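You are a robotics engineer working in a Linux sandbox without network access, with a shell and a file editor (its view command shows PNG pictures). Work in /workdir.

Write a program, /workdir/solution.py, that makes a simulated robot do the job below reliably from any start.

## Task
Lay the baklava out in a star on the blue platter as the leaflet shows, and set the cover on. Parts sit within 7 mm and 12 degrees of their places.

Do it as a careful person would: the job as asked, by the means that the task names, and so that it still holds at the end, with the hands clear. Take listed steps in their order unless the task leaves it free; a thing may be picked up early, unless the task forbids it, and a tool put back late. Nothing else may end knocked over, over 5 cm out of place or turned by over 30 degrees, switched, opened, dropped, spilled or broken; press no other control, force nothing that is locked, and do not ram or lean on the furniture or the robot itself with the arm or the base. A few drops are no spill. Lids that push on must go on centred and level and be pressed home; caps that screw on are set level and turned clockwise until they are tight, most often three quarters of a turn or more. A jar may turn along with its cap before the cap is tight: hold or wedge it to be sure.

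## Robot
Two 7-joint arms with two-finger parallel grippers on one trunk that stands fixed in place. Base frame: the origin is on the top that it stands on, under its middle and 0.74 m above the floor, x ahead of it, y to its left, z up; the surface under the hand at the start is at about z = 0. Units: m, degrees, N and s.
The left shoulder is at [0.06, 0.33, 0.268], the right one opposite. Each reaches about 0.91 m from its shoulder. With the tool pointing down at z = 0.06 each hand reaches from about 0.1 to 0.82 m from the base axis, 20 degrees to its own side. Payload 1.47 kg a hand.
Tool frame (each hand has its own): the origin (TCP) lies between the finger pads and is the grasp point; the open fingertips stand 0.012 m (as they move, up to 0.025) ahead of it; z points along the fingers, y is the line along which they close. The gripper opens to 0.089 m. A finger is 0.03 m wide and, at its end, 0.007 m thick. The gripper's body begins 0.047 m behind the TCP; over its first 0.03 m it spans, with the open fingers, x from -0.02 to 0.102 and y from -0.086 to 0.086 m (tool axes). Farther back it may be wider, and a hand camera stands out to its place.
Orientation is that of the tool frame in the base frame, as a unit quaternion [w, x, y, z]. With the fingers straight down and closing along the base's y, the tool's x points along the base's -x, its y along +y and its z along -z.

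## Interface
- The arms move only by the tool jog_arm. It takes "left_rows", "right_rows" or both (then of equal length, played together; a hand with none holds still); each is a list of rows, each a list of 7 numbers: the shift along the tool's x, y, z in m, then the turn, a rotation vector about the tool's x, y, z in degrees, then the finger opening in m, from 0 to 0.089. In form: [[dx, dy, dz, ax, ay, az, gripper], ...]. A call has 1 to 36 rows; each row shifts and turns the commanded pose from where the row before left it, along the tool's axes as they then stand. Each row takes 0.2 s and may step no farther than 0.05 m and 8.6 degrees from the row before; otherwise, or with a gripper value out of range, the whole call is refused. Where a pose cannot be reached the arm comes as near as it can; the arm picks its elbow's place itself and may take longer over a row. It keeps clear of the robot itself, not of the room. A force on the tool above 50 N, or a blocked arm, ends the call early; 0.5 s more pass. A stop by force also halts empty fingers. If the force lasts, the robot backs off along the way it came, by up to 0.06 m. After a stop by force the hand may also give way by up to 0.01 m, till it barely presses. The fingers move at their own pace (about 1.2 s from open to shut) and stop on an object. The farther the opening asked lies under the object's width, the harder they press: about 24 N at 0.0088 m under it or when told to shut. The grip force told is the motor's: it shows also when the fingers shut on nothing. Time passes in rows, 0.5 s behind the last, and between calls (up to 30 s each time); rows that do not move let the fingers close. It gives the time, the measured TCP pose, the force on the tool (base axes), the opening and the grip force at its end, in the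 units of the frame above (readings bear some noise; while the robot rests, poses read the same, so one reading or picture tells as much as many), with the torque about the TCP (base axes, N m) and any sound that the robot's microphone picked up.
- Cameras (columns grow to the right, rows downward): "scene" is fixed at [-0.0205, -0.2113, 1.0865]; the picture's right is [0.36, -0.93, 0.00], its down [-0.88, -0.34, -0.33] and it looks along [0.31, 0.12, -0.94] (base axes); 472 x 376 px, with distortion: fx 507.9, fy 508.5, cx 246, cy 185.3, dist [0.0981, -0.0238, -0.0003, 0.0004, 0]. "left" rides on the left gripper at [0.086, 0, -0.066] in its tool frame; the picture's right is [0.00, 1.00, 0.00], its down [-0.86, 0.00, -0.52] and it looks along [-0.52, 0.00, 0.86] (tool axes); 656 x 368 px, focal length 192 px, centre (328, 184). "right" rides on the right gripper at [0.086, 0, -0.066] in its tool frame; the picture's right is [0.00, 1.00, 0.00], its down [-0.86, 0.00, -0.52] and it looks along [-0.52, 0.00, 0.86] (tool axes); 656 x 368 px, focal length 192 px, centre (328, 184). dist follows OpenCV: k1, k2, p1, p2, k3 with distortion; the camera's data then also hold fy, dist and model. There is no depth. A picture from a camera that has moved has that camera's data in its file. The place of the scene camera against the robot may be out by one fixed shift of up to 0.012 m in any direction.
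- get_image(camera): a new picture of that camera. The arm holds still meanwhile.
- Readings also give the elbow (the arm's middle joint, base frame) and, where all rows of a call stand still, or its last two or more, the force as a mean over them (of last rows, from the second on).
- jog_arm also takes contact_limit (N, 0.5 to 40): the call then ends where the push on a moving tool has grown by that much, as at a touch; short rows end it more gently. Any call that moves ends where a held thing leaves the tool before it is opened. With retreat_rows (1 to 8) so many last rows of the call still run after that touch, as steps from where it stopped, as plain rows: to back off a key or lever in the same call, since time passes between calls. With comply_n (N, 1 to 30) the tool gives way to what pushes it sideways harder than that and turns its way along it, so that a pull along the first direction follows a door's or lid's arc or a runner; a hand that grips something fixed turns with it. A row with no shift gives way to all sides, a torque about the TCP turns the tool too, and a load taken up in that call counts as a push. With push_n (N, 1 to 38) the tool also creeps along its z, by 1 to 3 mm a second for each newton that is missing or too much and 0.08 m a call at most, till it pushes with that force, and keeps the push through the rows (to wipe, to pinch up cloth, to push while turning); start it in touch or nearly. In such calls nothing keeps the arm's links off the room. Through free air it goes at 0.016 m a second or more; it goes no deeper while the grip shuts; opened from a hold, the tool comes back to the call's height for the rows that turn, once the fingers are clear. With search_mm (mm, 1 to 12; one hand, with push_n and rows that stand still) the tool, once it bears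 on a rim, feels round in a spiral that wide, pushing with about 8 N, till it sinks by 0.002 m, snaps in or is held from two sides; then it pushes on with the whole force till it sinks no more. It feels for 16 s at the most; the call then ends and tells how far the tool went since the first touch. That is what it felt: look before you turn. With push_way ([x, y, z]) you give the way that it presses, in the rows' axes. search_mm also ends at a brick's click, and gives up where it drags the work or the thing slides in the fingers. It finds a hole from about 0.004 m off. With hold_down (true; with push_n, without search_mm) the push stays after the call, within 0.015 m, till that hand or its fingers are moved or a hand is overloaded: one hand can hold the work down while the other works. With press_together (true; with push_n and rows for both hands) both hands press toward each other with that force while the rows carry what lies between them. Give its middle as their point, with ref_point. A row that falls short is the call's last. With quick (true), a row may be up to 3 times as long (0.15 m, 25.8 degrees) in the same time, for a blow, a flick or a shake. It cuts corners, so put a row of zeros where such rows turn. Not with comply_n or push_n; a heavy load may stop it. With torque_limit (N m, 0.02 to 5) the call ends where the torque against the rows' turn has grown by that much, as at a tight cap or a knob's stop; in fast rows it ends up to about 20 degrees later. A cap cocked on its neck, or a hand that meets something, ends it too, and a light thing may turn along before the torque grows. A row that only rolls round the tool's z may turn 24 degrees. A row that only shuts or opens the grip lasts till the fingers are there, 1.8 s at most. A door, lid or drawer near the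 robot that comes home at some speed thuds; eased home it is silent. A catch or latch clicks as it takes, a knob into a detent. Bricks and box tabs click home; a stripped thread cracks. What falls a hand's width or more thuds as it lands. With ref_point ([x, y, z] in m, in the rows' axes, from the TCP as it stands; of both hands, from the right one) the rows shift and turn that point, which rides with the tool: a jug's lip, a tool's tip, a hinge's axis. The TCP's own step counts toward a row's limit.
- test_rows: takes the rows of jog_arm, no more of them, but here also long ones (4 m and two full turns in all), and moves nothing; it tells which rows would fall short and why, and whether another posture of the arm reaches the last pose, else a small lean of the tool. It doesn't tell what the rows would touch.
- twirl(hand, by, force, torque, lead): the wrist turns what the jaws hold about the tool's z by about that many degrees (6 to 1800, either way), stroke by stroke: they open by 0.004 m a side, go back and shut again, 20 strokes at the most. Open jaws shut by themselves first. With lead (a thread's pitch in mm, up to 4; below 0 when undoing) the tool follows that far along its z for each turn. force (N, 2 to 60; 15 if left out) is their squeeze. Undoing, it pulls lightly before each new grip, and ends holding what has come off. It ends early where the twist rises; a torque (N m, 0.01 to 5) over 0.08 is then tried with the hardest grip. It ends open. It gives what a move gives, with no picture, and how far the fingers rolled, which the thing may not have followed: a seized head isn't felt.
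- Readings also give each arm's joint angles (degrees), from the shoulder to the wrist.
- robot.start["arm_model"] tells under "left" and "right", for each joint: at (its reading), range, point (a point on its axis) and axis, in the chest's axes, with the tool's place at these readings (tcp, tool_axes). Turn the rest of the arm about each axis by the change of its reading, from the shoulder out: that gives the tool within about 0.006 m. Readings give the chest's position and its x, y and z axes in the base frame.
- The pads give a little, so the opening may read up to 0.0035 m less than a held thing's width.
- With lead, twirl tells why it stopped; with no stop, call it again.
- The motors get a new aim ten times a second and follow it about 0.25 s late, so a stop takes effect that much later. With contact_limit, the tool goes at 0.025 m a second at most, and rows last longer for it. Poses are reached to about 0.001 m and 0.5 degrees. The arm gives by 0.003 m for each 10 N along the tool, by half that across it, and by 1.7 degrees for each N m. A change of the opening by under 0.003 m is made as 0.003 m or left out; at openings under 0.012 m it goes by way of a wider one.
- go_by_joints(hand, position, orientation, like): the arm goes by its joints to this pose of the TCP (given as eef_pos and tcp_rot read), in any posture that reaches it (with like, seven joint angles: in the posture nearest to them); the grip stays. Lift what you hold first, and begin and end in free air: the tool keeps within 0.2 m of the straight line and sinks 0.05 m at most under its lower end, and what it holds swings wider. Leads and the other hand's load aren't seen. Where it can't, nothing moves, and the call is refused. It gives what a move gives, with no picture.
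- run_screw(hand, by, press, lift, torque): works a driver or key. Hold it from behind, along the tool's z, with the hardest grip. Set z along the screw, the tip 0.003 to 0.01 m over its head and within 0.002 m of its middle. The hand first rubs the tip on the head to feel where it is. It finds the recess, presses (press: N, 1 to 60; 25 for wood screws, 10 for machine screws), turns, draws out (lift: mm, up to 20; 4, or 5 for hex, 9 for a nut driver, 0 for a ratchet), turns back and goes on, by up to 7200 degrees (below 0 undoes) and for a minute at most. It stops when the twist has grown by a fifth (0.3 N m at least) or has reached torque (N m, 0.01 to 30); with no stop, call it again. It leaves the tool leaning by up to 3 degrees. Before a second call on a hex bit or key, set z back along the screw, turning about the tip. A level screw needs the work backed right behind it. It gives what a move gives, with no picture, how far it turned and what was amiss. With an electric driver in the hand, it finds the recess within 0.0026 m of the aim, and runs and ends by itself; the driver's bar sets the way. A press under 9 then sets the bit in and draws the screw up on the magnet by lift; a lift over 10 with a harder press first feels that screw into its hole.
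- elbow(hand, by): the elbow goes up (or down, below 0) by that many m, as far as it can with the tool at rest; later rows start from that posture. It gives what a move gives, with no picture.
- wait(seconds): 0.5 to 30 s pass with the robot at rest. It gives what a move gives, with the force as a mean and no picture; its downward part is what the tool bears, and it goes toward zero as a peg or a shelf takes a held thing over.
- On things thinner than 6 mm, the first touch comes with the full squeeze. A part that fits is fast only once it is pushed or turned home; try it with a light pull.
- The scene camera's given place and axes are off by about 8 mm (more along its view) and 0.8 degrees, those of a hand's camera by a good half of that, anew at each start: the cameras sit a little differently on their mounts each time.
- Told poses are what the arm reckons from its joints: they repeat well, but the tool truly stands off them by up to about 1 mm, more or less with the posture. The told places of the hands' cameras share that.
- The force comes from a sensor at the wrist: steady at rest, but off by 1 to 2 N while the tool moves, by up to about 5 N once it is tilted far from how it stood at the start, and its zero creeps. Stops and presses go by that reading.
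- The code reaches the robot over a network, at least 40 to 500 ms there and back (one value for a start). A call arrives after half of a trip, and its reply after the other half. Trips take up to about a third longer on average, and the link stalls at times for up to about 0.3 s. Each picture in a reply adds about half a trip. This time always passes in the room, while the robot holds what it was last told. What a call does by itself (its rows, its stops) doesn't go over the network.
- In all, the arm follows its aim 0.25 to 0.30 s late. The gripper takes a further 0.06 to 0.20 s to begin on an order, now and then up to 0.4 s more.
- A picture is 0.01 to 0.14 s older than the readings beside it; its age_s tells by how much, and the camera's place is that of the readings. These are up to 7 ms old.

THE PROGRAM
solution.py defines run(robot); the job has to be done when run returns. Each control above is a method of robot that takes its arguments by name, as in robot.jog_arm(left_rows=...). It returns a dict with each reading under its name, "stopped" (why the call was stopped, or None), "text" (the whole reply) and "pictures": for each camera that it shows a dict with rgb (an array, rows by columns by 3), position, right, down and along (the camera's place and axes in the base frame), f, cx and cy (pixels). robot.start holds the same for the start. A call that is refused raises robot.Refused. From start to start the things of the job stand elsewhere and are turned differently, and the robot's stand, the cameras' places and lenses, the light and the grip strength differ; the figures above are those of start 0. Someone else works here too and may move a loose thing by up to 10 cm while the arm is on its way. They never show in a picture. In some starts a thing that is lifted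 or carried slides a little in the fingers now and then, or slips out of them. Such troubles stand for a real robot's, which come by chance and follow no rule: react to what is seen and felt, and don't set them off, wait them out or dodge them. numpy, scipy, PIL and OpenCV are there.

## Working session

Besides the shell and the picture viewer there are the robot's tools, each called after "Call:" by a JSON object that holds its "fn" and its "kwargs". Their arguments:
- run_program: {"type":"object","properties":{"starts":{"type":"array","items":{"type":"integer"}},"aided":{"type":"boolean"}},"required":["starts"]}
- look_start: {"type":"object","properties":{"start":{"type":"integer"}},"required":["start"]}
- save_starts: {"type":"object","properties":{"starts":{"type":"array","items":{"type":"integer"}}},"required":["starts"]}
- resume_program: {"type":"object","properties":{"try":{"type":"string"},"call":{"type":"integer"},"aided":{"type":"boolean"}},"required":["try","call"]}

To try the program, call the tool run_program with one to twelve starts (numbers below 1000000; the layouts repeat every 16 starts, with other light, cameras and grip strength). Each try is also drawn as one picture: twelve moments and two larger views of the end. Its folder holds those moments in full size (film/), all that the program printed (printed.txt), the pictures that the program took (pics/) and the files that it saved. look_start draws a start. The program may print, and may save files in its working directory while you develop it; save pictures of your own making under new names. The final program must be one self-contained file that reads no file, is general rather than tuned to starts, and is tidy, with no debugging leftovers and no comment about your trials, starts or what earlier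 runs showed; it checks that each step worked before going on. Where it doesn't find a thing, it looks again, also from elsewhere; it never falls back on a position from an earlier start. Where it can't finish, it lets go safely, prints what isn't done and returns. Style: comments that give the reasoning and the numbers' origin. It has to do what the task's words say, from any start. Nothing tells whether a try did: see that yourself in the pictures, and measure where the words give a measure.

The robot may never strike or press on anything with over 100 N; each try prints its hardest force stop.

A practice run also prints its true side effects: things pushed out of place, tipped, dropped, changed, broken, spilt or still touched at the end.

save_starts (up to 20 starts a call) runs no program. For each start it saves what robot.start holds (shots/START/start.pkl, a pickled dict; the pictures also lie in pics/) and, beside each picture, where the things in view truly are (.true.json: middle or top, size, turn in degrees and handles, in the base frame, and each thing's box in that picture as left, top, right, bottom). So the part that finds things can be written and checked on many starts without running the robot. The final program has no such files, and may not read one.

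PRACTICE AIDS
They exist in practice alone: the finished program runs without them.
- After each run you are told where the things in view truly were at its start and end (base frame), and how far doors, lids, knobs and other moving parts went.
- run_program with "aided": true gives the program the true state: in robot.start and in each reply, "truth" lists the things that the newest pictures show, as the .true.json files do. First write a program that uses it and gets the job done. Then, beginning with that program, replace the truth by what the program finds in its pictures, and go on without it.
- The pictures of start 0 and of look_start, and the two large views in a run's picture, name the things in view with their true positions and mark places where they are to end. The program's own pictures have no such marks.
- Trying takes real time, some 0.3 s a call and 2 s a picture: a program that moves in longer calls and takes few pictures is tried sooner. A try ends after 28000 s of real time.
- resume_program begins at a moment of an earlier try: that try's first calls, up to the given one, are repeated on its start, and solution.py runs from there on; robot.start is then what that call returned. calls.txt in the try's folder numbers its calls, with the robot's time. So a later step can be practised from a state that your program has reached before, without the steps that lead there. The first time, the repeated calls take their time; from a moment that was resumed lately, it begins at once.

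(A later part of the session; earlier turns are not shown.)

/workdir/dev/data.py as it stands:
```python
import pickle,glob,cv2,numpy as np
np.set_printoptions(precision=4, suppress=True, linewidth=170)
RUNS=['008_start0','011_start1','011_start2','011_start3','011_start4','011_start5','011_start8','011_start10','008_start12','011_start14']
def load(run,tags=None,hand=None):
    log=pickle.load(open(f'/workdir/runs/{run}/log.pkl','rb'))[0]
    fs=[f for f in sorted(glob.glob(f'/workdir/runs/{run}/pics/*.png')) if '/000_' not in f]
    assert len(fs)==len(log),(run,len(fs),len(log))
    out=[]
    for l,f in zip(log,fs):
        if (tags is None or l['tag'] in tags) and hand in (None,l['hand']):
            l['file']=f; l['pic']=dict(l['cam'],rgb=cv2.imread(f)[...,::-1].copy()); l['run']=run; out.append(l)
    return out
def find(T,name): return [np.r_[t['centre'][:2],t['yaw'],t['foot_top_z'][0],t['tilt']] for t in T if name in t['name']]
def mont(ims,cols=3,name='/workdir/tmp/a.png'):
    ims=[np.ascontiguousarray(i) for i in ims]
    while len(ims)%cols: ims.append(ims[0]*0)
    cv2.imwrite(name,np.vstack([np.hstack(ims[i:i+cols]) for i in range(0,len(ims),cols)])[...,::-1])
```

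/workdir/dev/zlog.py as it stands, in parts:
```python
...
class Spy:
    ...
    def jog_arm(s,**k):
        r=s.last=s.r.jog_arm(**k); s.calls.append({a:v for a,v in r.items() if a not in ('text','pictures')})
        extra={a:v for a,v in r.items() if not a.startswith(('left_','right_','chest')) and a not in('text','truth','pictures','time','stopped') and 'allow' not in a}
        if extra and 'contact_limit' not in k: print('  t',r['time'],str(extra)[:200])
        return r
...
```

Call:
{"fn": "run_program", "kwargs": {"starts": [6,9,15,16,17], "aided": true}}

```text
start 6: the program ran to its end; ended at 338 s after 178 calls; force stops 0; side effects: none; picture: runs/014_start6/film.png
truly, at the start (base frame, m): six-sided platter middle [0.318, -0.165, 0.009], turned -83.0 degrees; pistachio baklava middle [0.202, 0.265, 0.017], turned -67.0 degrees; pistachio baklava middle [0.192, 0.186, 0.017], turned -67.0 degrees; pistachio baklava middle [0.183, 0.108, 0.017], turned -67.0 degrees; pistachio baklava middle [0.269, 0.257, 0.017], turned -67.0 degrees; pistachio baklava middle [0.26, 0.178, 0.017], turned -67.0 degrees; pistachio baklava middle [0.251, 0.1, 0.017], turned -67.0 degrees; walnut baklava middle [0.337, 0.249, 0.017], turned -67.0 degrees; chocolate baklava middle [0.404, 0.241, 0.017], turned -67.0 degrees; walnut baklava middle [0.327, 0.17, 0.017], turned -67.0 degrees; chocolate baklava middle [0.395, 0.162, 0.017], turned -67.0 degrees; walnut baklava middle [0.318, 0.092, 0.017], turned -67.0 degrees; chocolate baklava middle [0.386, 0.084, 0.017], turned -67.0 degrees; platter cover middle [0.265, -0.493, 0.042], turned 108.0 degrees; tea tin middle [0.59, 0.295, 0.058], turned -79.0 degrees; baklava tray middle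 [0.294, 0.174, 0.006], turned -97.0 degrees
truly, at the end (base frame, m): six-sided platter middle [0.326, -0.151, 0.009], turned -80.0 degrees; pistachio baklava middle [0.202, 0.265, 0.017], turned -67.0 degrees; pistachio baklava middle [0.192, 0.186, 0.017], turned -67.0 degrees; pistachio baklava middle [0.183, 0.108, 0.017], turned -67.0 degrees; pistachio baklava middle [0.237, -0.02, 0.013], turned -55.0 degrees; pistachio baklava middle [0.249, -0.168, 0.02], turned -21.0 degrees; pistachio baklava middle [0.251, 0.1, 0.017], turned -67.0 degrees; walnut baklava middle [0.356, 0.274, 0.022], turned -89.0 degrees; chocolate baklava middle [0.305, -0.066, 0.02], turned -85.0 degrees; walnut baklava middle [0.296, -0.162, 0.02], turned -72.0 degrees; chocolate baklava middle [0.383, -0.148, 0.02], turned 17.0 degrees; walnut baklava middle [0.344, -0.185, 0.02], turned -93.0 degrees; chocolate baklava middle [0.306, 0.156, 0.017], turned -37.0 degrees; platter cover middle [0.265, -0.493, 0.042], turned 108.0 degrees; bag of walnuts middle [0.57, 0.57, 0.095], turned -102.0 degrees; bridge bar middle [0.405, 0.73, 0.005], turned -86.0 degrees
platter [ 0.2852 -0.1748  0.052  74.092   0.      0.    ]
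near [  0.2393  -0.1732   0.062  131.1156   0.       0.    ]
side [  0.3826  -0.1582   0.068  164.2201   0.      74.    ]
table [ 0.236  -0.0205  0.052  95.8316  0.      0.    ]
onrim [ 0.304  -0.066   0.06   64.9918  0.      0.    ]
crowd [ 0.3556  0.2763  0.062  61.6081  0.      0.    ]
side2 [  0.3347   0.1683   0.0754 107.3404   0.7702  72.775 ]
  t 249.8 {'the left wrist leant on something, up to 51 N': '', 'hardest press of base, trunk or arm so far': '50 N'}
  t 253.3 {'the left wrist leant on something, up to 50 N': '', 'hardest press of base, trunk or arm so far': '50 N'}
  t 255.2 {'hardest press of base, trunk or arm so far': '50 N'}
  t 257.6 {'hardest press of base, trunk or arm so far': '50 N'}
  t 262.2 {'hardest press of base, trunk or arm so far': '50 N'}
  t 264.3 {'hardest press of base, trunk or arm so far': '50 N'}
  t 267.0 {'hardest press of base, trunk or arm so far': '50 N'}
  t 268.7 {'hardest press of base, trunk or arm so far': '50 N'}
drop [ 0.3437 -0.185   0.09   56.8339  0.      0.    ]
  t 271.7 {'hardest press of base, trunk or arm so far': '50 N'}
  t 273.2 {'hardest press of base, trunk or arm so far': '50 N'}
  t 274.3 {'hardest press of base, trunk or arm so far': '50 N'}
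  t 277.0 {'hardest press of base, trunk or arm so far': '50 N'}
  t 281.9 {'hardest press of base, trunk or arm so far': '50 N'}
  t 286.8 {'hardest press of base, trunk or arm so far': '50 N'}
  t 288.4 {'hardest press of base, trunk or arm so far': '50 N'}
  t 292.0 {'hardest press of base, trunk or arm so far': '50 N'}
  t 296.8 {'hardest press of base, trunk or arm so far': '50 N'}
  t 301.7 {'hardest press of base, trunk or arm so far': '50 N'}
  t 303.4 {'hardest press of base, trunk or arm so far': '50 N'}
  t 306.9 {'hardest press of base, trunk or arm so far': '50 N'}
  t 308.0 {'hardest press of base, trunk or arm so far': '50 N'}
  t 311.5 {'hardest press of base, trunk or arm so far': '50 N'}
  t 316.4 {'hardest press of base, trunk or arm so far': '50 N'}
  t 321.2 {'hardest press of base, trunk or arm so far': '50 N'}
  t 323.1 {'hardest press of base, trunk or arm so far': '50 N'}
  t 324.2 {'hardest press of base, trunk or arm so far': '50 N'}
  t 327.7 {'hardest press of base, trunk or arm so far': '50 N'}
  t 332.6 {'hardest press of base, trunk or arm so far': '50 N'}
  t 337.5 {'hardest press of base, trunk or arm so far': '50 N'}

start 9: the program ran to its end; ended at 270 s after 167 calls; force stops 0; side effects: none; picture: runs/014_start9/film.png
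truly, at the start (base frame, m): six-sided platter middle [0.356, -0.162, 0.009], turned -88.0 degrees; pistachio baklava middle [0.184, 0.24, 0.017], turned -47.0 degrees; pistachio baklava middle [0.202, 0.163, 0.017], turned -47.0 degrees; pistachio baklava middle [0.22, 0.086, 0.017], turned -47.0 degrees; pistachio baklava middle [0.25, 0.256, 0.017], turned -47.0 degrees; pistachio baklava middle [0.268, 0.179, 0.017], turned -47.0 degrees; pistachio baklava middle [0.286, 0.102, 0.017], turned -47.0 degrees; walnut baklava middle [0.316, 0.271, 0.017], turned -47.0 degrees; chocolate baklava middle [0.382, 0.287, 0.017], turned -47.0 degrees; walnut baklava middle [0.334, 0.194, 0.017], turned -47.0 degrees; chocolate baklava middle [0.4, 0.21, 0.017], turned -47.0 degrees; walnut baklava middle [0.352, 0.118, 0.017], turned -47.0 degrees; chocolate baklava middle [0.419, 0.133, 0.017], turned -47.0 degrees; platter cover middle [0.236, -0.537, 0.042], turned 106.0 degrees; tea tin middle [0.59, 0.295, 0.058], turned -79.0 degrees; leaflet middle [0.602, -0.176, 0.133], turned -91.0 degrees
truly, at the end (base frame, m): six-sided platter middle [0.356, -0.162, 0.009], turned -88.0 degrees; pistachio baklava middle [0.184, 0.24, 0.017], turned -47.0 degrees; pistachio baklava middle [0.202, 0.163, 0.017], turned -47.0 degrees; pistachio baklava middle [0.22, 0.086, 0.017], turned -47.0 degrees; pistachio baklava middle [0.25, 0.256, 0.017], turned -47.0 degrees; pistachio baklava middle [0.346, 0.2, 0.017], turned -38.0 degrees; pistachio baklava middle [0.286, 0.102, 0.017], turned -47.0 degrees; walnut baklava middle [0.398, -0.012, 0.013], turned -74.0 degrees; chocolate baklava middle [0.424, 0.135, 0.017], turned -21.0 degrees; walnut baklava middle [0.328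, 0.117, 0.017], turned -61.0 degrees; chocolate baklava middle [0.392, -0.212, 0.02], turned 18.0 degrees; walnut baklava middle [0.325, -0.106, 0.024], turned -81.0 degrees; chocolate baklava middle [0.318, -0.155, 0.02], turned -17.0 degrees; platter cover middle [0.236, -0.537, 0.042], turned 106.0 degrees; bag of walnuts middle [0.57, 0.57, 0.095], turned -102.0 degrees; mill crank middle [0.251, 0.749, 0.022], turned -96.0 degrees
 arm so far': '55 N', 'stops so far': 1}
  t 198.6 {'the left wrist leant on something, up to 4 N': '', 'hardest press of base, trunk or arm so far': '55 N', 'stops so far': 1}
  t 200.3 {'hardest press of base, trunk or arm so far': '55 N', 'stops so far': 1}
  t 202.1 {'hardest press of base, trunk or arm so far': '55 N', 'stops so far': 1}
  t 205.1 {'hardest press of base, trunk or arm so far': '55 N', 'stops so far': 1}
  t 206.7 {'hardest press of base, trunk or arm so far': '55 N', 'stops so far': 1}
  t 209.2 {'hardest press of base, trunk or arm so far': '55 N', 'stops so far': 1}
  t 210.2 {'hardest press of base, trunk or arm so far': '55 N', 'stops so far': 1}
drop [ 0.3814 -0.1201  0.09   55.9516  0.      0.    ]
  t 213.0 {'hardest press of base, trunk or arm so far': '55 N', 'stops so far': 1}
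  t 214.2 {'hardest press of base, trunk or arm so far': '55 N', 'stops so far': 1}
  t 215.1 {'hardest press of base, trunk or arm so far': '55 N', 'stops so far': 1}
  t 217.6 {'hardest press of base, trunk or arm so far': '55 N', 'stops so far': 1}
  t 221.8 {'hardest press of base, trunk or arm so far': '55 N', 'stops so far': 1}
  t 226.1 {'hardest press of base, trunk or arm so far': '55 N', 'stops so far': 1}
  t 227.1 {'hardest press of base, trunk or arm so far': '55 N', 'stops so far': 1}
  t 230.4 {'hardest press of base, trunk or arm so far': '55 N', 'stops so far': 1}
  t 234.6 {'hardest press of base, trunk or arm so far': '55 N', 'stops so far': 1}
  t 238.8 {'hardest press of base, trunk or arm so far': '55 N', 'stops so far': 1}
  t 239.9 {'hardest press of base, trunk or arm so far': '55 N', 'stops so far': 1}
  t 243.3 {'hardest press of base, trunk or arm so far': '55 N', 'stops so far': 1}
  t 244.2 {'hardest press of base, trunk or arm so far': '55 N', 'stops so far': 1}
  t 247.4 {'hardest press of base, trunk or arm so far': '55 N', 'stops so far': 1}
  t 251.7 {'hardest press of base, trunk or arm so far': '55 N', 'stops so far': 1}
  t 255.9 {'hardest press of base, trunk or arm so far': '55 N', 'stops so far': 1}
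  t 257.1 {'hardest press of base, trunk or arm so far': '55 N', 'stops so far': 1}
  t 258.0 {'hardest press of base, trunk or arm so far': '55 N', 'stops so far': 1}
  t 261.3 {'hardest press of base, trunk or arm so far': '55 N', 'stops so far': 1}
  t 265.5 {'hardest press of base, trunk or arm so far': '55 N', 'stops so far': 1}
  t 269.8 {'hardest press of base, trunk or arm so far': '55 N', 'stops so far': 1}

start 15: the program ran to its end; ended at 260 s after 153 calls; force stops 0; side effects: none; picture: runs/014_start15/film.png
truly, at the start (base frame, m): six-sided platter middle [0.287, -0.161, 0.009], turned -94.0 degrees; pistachio baklava middle [0.192, 0.231, 0.017], turned -51.0 degrees; pistachio baklava middle [0.204, 0.153, 0.017], turned -51.0 degrees; pistachio baklava middle [0.216, 0.075, 0.017], turned -51.0 degrees; pistachio baklava middle [0.259, 0.241, 0.017], turned -51.0 degrees; pistachio baklava middle [0.271, 0.163, 0.017], turned -51.0 degrees; pistachio baklava middle [0.283, 0.085, 0.017], turned -51.0 degrees; walnut baklava middle [0.326, 0.251, 0.017], turned -51.0 degrees; chocolate baklava middle [0.394, 0.262, 0.017], turned -51.0 degrees; walnut baklava middle [0.338, 0.173, 0.017], turned -51.0 degrees; chocolate baklava middle [0.406, 0.184, 0.017], turned -51.0 degrees; walnut baklava middle [0.35, 0.095, 0.017], turned -51.0 degrees; chocolate baklava middle [0.418, 0.105, 0.017], turned -51.0 degrees; platter cover middle [0.348, -0.534, 0.042], turned -92.0 degrees; tea tin middle [0.59, 0.295, 0.058], turned -79.0 degrees; baklava tray middle [0.305, 0.168, 0.006], turned -81.0 degrees
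truly, at the end (base frame, m): six-sided platter middle [0.287, -0.161, 0.009], turned -94.0 degrees; pistachio baklava middle [0.192, 0.23, 0.017], turned -51.0 degrees; pistachio baklava middle [0.204, 0.152, 0.017], turned -51.0 degrees; pistachio baklava middle [0.188, 0.072, 0.017], turned -52.0 degrees; pistachio baklava middle [0.226, -0.022, 0.013], turned -50.0 degrees; pistachio baklava middle [0.299, 0.143, 0.017], turned -82.0 degrees; pistachio baklava middle [0.23, 0.05, 0.017], turned -44.0 degrees; walnut baklava middle [0.285, -0.119, 0.02], turned -36.0 degrees; chocolate baklava middle [0.298, -0.132, 0.046], turned -59.0 degrees; walnut baklava middle [0.265, 0.056, 0.017], turned -44.0 degrees; chocolate baklava middle [0.394, 0.122, 0.021], turned -3.0 degrees; walnut baklava middle [0.354, 0.059, 0.017], turned 39.0 degrees; chocolate baklava middle [0.311, -0.171, 0.02], turned -43.0 degrees; platter cover middle [0.348, -0.534, 0.042], turned -92.0 degrees; bag of walnuts middle [0.57, 0.57, 0.095], turned -102.0 degrees; mill crank middle [0.251, 0.749, 0.022], turned -96.0 degrees
rm so far': '58 N', 'stops so far': 1}
  t 181.0 {'the left forearm leant on something, up to 5 N': '', 'hardest press of base, trunk or arm so far': '58 N', 'stops so far': 1}
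  t 183.5 {'hardest press of base, trunk or arm so far': '58 N', 'stops so far': 1}
  t 185.6 {'hardest press of base, trunk or arm so far': '58 N', 'stops so far': 1}
  t 189.8 {'hardest press of base, trunk or arm so far': '58 N', 'stops so far': 1}
  t 191.7 {'hardest press of base, trunk or arm so far': '58 N', 'stops so far': 1}
  t 196.0 {'hardest press of base, trunk or arm so far': '58 N', 'stops so far': 1}
  t 197.2 {'hardest press of base, trunk or arm so far': '58 N', 'stops so far': 1}
drop [ 0.2997 -0.1318  0.09   91.9245  0.      0.    ]
  t 199.8 {'hardest press of base, trunk or arm so far': '58 N', 'stops so far': 1}
  t 201.1 {'hardest press of base, trunk or arm so far': '58 N', 'stops so far': 1}
  t 202.1 {'hardest press of base, trunk or arm so far': '58 N', 'stops so far': 1}
  t 205.4 {'hardest press of base, trunk or arm so far': '58 N', 'stops so far': 1}
  t 209.8 {'hardest press of base, trunk or arm so far': '58 N', 'stops so far': 1}
  t 214.2 {'hardest press of base, trunk or arm so far': '58 N', 'stops so far': 1}
  t 215.4 {'hardest press of base, trunk or arm so far': '58 N', 'stops so far': 1}
  t 218.7 {'hardest press of base, trunk or arm so far': '58 N', 'stops so far': 1}
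  t 223.1 {'hardest press of base, trunk or arm so far': '58 N', 'stops so far': 1}
  t 227.4 {'hardest press of base, trunk or arm so far': '58 N', 'stops so far': 1}
  t 228.6 {'hardest press of base, trunk or arm so far': '58 N', 'stops so far': 1}
  t 232.0 {'hardest press of base, trunk or arm so far': '58 N', 'stops so far': 1}
  t 232.9 {'hardest press of base, trunk or arm so far': '58 N', 'stops so far': 1}
  t 236.2 {'hardest press of base, trunk or arm so far': '58 N', 'stops so far': 1}
  t 240.6 {'hardest press of base, trunk or arm so far': '58 N', 'stops so far': 1}
  t 244.9 {'hardest press of base, trunk or arm so far': '58 N', 'stops so far': 1}
  t 246.3 {'hardest press of base, trunk or arm so far': '58 N', 'stops so far': 1}
  t 247.2 {'hardest press of base, trunk or arm so far': '58 N', 'stops so far': 1}
  t 250.5 {'hardest press of base, trunk or arm so far': '58 N', 'stops so far': 1}
  t 254.9 {'hardest press of base, trunk or arm so far': '58 N', 'stops so far': 1}
  t 259.2 {'hardest press of base, trunk or arm so far': '58 N', 'stops so far': 1}

start 16: the program ran to its end; ended at 333 s after 178 calls; force stops 0; side effects: none; picture: runs/014_start16/film.png
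truly, at the start (base frame, m): six-sided platter middle [0.302, -0.154, 0.009], turned -93.0 degrees; pistachio baklava middle [0.182, 0.23, 0.017], turned -51.0 degrees; pistachio baklava middle [0.195, 0.152, 0.017], turned -51.0 degrees; pistachio baklava middle [0.207, 0.074, 0.017], turned -51.0 degrees; pistachio baklava middle [0.249, 0.241, 0.017], turned -51.0 degrees; pistachio baklava middle [0.262, 0.163, 0.017], turned -51.0 degrees; pistachio baklava middle [0.275, 0.085, 0.017], turned -51.0 degrees; walnut baklava middle [0.316, 0.252, 0.017], turned -51.0 degrees; chocolate baklava middle [0.384, 0.263, 0.017], turned -51.0 degrees; walnut baklava middle [0.329, 0.174, 0.017], turned -51.0 degrees; chocolate baklava middle [0.396, 0.185, 0.017], turned -51.0 degrees; walnut baklava middle [0.342, 0.096, 0.017], turned -51.0 degrees; chocolate baklava middle [0.409, 0.107, 0.017], turned -51.0 degrees; platter cover middle [0.245, -0.49, 0.042], turned 2.0 degrees; tea tin middle [0.59, 0.295, 0.058], turned -79.0 degrees; baklava tray middle [0.295, 0.168, 0.006], turned -81.0 degrees
truly, at the end (base frame, m): six-sided platter middle [0.302, -0.154, 0.009], turned -93.0 degrees; pistachio baklava middle [0.182, 0.23, 0.017], turned -51.0 degrees; pistachio baklava middle [0.195, 0.152, 0.017], turned -51.0 degrees; pistachio baklava middle [0.207, 0.074, 0.017], turned -51.0 degrees; pistachio baklava middle [0.249, 0.241, 0.017], turned -51.0 degrees; pistachio baklava middle [0.263, 0.163, 0.017], turned -52.0 degrees; pistachio baklava middle [0.257, -0.137, 0.046], turned -63.0 degrees; walnut baklava middle [0.357, -0.183, 0.02], turned 37.0 degrees; chocolate baklava middle [0.368, -0.019, 0.013], turned -64.0 degrees; walnut baklava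 middle [0.328, 0.174, 0.017], turned -52.0 degrees; chocolate baklava middle [0.227, -0.21, 0.02], turned -28.0 degrees; walnut baklava middle [0.416, 0.107, 0.017], turned -8.0 degrees; chocolate baklava middle [0.268, -0.128, 0.02], turned -64.0 degrees; platter cover middle [0.245, -0.49, 0.042], turned 2.0 degrees; bag of walnuts middle [0.57, 0.57, 0.095], turned -102.0 degrees; mill crank middle [0.251, 0.749, 0.022], turned -96.0 degrees
 'the held thing left the tool; the commanded pose is now the measured one'}
near [  0.225   -0.1114   0.062  147.279    0.       0.    ]
side [  0.3589  -0.1855   0.068  174.3928   0.      74.    ]
table [ 0.3685 -0.018   0.052  87.0604  0.      0.    ]
onrim [  0.2234  -0.2158   0.06   119.4108   0.       0.    ]
  t 211.7 {'stopped in row 2 (left hand)': 'the held thing left the tool; the commanded pose is now the measured one'}
crowd [  0.3607   0.1832   0.062  139.7239   0.       0.    ]
side2 [  0.4135   0.1041   0.0842 128.131    1.6172  73.0297]
  t 246.3 {'hardest press of base, trunk or arm so far': '36 N'}
  t 249.8 {'hardest press of base, trunk or arm so far': '36 N'}
  t 252.4 {'hardest press of base, trunk or arm so far': '36 N'}
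  t 254.7 {'hardest press of base, trunk or arm so far': '36 N'}
  t 258.6 {'hardest press of base, trunk or arm so far': '36 N'}
  t 260.6 {'hardest press of base, trunk or arm so far': '36 N'}
  t 263.3 {'hardest press of base, trunk or arm so far': '36 N'}
  t 264.8 {'hardest press of base, trunk or arm so far': '36 N'}
drop [ 0.257  -0.1371  0.09   87.3141  0.      0.    ]
  t 267.9 {'hardest press of base, trunk or arm so far': '36 N'}
  t 269.3 {'hardest press of base, trunk or arm so far': '36 N'}
  t 270.4 {'hardest press of base, trunk or arm so far': '36 N'}
  t 273.8 {'hardest press of base, trunk or arm so far': '36 N'}
  t 278.5 {'hardest press of base, trunk or arm so far': '36 N'}
  t 283.2 {'hardest press of base, trunk or arm so far': '36 N'}
  t 284.7 {'hardest press of base, trunk or arm so far': '36 N'}
  t 288.2 {'hardest press of base, trunk or arm so far': '36 N'}
  t 293.0 {'hardest press of base, trunk or arm so far': '36 N'}
  t 297.7 {'hardest press of base, trunk or arm so far': '36 N'}
  t 299.2 {'hardest press of base, trunk or arm so far': '36 N'}
  t 302.6 {'hardest press of base, trunk or arm so far': '36 N'}
  t 303.7 {'hardest press of base, trunk or arm so far': '36 N'}
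  t 307.2 {'hardest press of base, trunk or arm so far': '36 N'}
  t 311.9 {'hardest press of base, trunk or arm so far': '36 N'}
  t 316.7 {'hardest press of base, trunk or arm so far': '36 N'}
  t 318.4 {'hardest press of base, trunk or arm so far': '36 N'}
  t 319.5 {'hardest press of base, trunk or arm so far': '36 N'}
  t 322.9 {'hardest press of base, trunk or arm so far': '36 N'}
  t 327.6 {'hardest press of base, trunk or arm so far': '36 N'}
  t 332.4 {'hardest press of base, trunk or arm so far': '36 N'}

start 17: the program ran to its end; ended at 317 s after 178 calls; force stops 0; side effects: none; picture: runs/014_start17/film.png
truly, at the start (base frame, m): six-sided platter middle [0.341, -0.098, 0.009], turned -92.0 degrees; pistachio baklava middle [0.187, 0.323, 0.017], turned -62.0 degrees; pistachio baklava middle [0.184, 0.244, 0.017], turned -62.0 degrees; pistachio baklava middle [0.181, 0.165, 0.017], turned -62.0 degrees; pistachio baklava middle [0.255, 0.32, 0.017], turned -62.0 degrees; pistachio baklava middle [0.252, 0.241, 0.017], turned -62.0 degrees; pistachio baklava middle [0.249, 0.162, 0.017], turned -62.0 degrees; walnut baklava middle [0.323, 0.317, 0.017], turned -62.0 degrees; chocolate baklava middle [0.391, 0.314, 0.017], turned -62.0 degrees; walnut baklava middle [0.32, 0.238, 0.017], turned -62.0 degrees; chocolate baklava middle [0.388, 0.235, 0.017], turned -62.0 degrees; walnut baklava middle [0.316, 0.159, 0.017], turned -62.0 degrees; chocolate baklava middle [0.384, 0.156, 0.017], turned -62.0 degrees; platter cover middle [0.367, -0.414, 0.042], turned 177.0 degrees; leaflet middle [0.592, 0.027, 0.133], turned -93.0 degrees; baklava tray middle [0.286, 0.24, 0.006], turned -92.0 degrees
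truly, at the end (base frame, m): six-sided platter middle [0.341, -0.098, 0.009], turned -92.0 degrees; pistachio baklava middle [0.187, 0.323, 0.017], turned -62.0 degrees; pistachio baklava middle [0.184, 0.244, 0.017], turned -62.0 degrees; pistachio baklava middle [0.18, 0.165, 0.017], turned -64.0 degrees; pistachio baklava middle [0.255, 0.32, 0.017], turned -62.0 degrees; pistachio baklava middle [0.229, 0.157, 0.021], turned -75.0 degrees; pistachio baklava middle [0.372, -0.071, 0.02], turned -78.0 degrees; walnut baklava middle [0.438, -0.106, 0.026], turned -91.0 degrees; chocolate baklava middle [0.327, -0.153, 0.02], turned 5.0 degrees; walnut baklava middle [0.388, -0.135, 0.02], turned -23.0 degrees; chocolate baklava middle [0.386, -0.041, 0.024], turned -50.0 degrees; walnut baklava middle [0.331, 0.193, 0.017], turned -47.0 degrees; chocolate baklava middle [0.382, 0.047, 0.013], turned -25.0 degrees; platter cover middle [0.367, -0.414, 0.042], turned 177.0 degrees; bag of almonds middle [0.593, -0.526, 0.095], turned -102.0 degrees; bag of walnuts middle [0.57, 0.67, 0.095], turned -102.0 degrees
platter [ 0.359  -0.0984  0.052  73.0846  0.      0.    ]
near [ 0.3544 -0.0531  0.0661 50.4144 -0.2561  0.0061]
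side [  0.3223  -0.16     0.0849 153.1941  -0.1241  74.4055]
table [  0.3835   0.046    0.052  125.3131   0.       0.    ]
onrim [ 0.4407 -0.1061  0.06   65.4061  0.      0.    ]
crowd [  0.3044   0.1899   0.062  100.305    0.       0.    ]
side2 [  0.2477   0.1608   0.0819 102.5895  -0.4473  74.0982]
drop [  0.3903  -0.1347   0.09   126.6634   0.       0.    ]
```

```bash
cd /workdir/dev && sed -i "s/and 'allow' not in a}/and 'allow' not in a and 'so far' not in a}/" zlog.py && cat >> data.py <<'E'
MESS=['013_start13','014_start6','014_start9','014_start15','014_start16','014_start17']
def merged(L):
    T={}
    for l in L:
        for t in l['truth']:
            if not any(k[0]==t['name'] and np.abs(np.array(k[1:])-t['centre']).max()<0.004 for k in T): T[(t['name'],*t['centre'])]=t
    return list(T.values())
E
python -c "
from data import *
ims=[]
for r in MESS:
    for tag in ('messFalse','messTrue'):
        L=load(r,[tag]); T=merged(L); print(r,tag,len(L),sum(t['name'].endswith('baklava') for t in T),[(t['name'][:4],t['centre'],t['yaw'],t['tilt']) for t in T if t['name'].endswith('baklava') and (t['tilt'] or t['centre'][2]>0.021)])
    ims+=[cv2.resize(L[i]['pic']['rgb'][:260,165:493],None,fx=1.5,fy=1.5) for i in (0,1,3,4)]
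mont(ims,4)
"
```

```text
013_start13 messFalse 6 12 [('pist', [0.343, -0.214, 0.024], -13.0, 90)]
013_start13 messTrue 6 12 [('pist', [0.343, -0.214, 0.024], -13.0, 90)]
014_start6 messFalse 6 12 []
014_start6 messTrue 6 12 [('waln', [0.356, 0.274, 0.022], -89.0, 8)]
014_start9 messFalse 6 12 [('waln', [0.325, -0.106, 0.024], -81.0, 90)]
014_start9 messTrue 6 12 [('waln', [0.325, -0.106, 0.024], -81.0, 90)]
014_start15 messFalse 6 12 []
014_start15 messTrue 6 12 [('choc', [0.298, -0.132, 0.046], -59.0, 0), ('choc', [0.394, 0.122, 0.021], -3.0, 90)]
014_start16 messFalse 6 12 []
014_start16 messTrue 6 12 [('pist', [0.257, -0.137, 0.046], -63.0, 0)]
014_start17 messFalse 6 12 [('choc', [0.386, -0.041, 0.024], -50.0, 90)]
014_start17 messTrue 6 12 [('pist', [0.229, 0.157, 0.021], -75.0, 90), ('waln', [0.438, -0.106, 0.026], -91.0, 21), ('choc', [0.386, -0.041, 0.024], -50.0, 90)]
```

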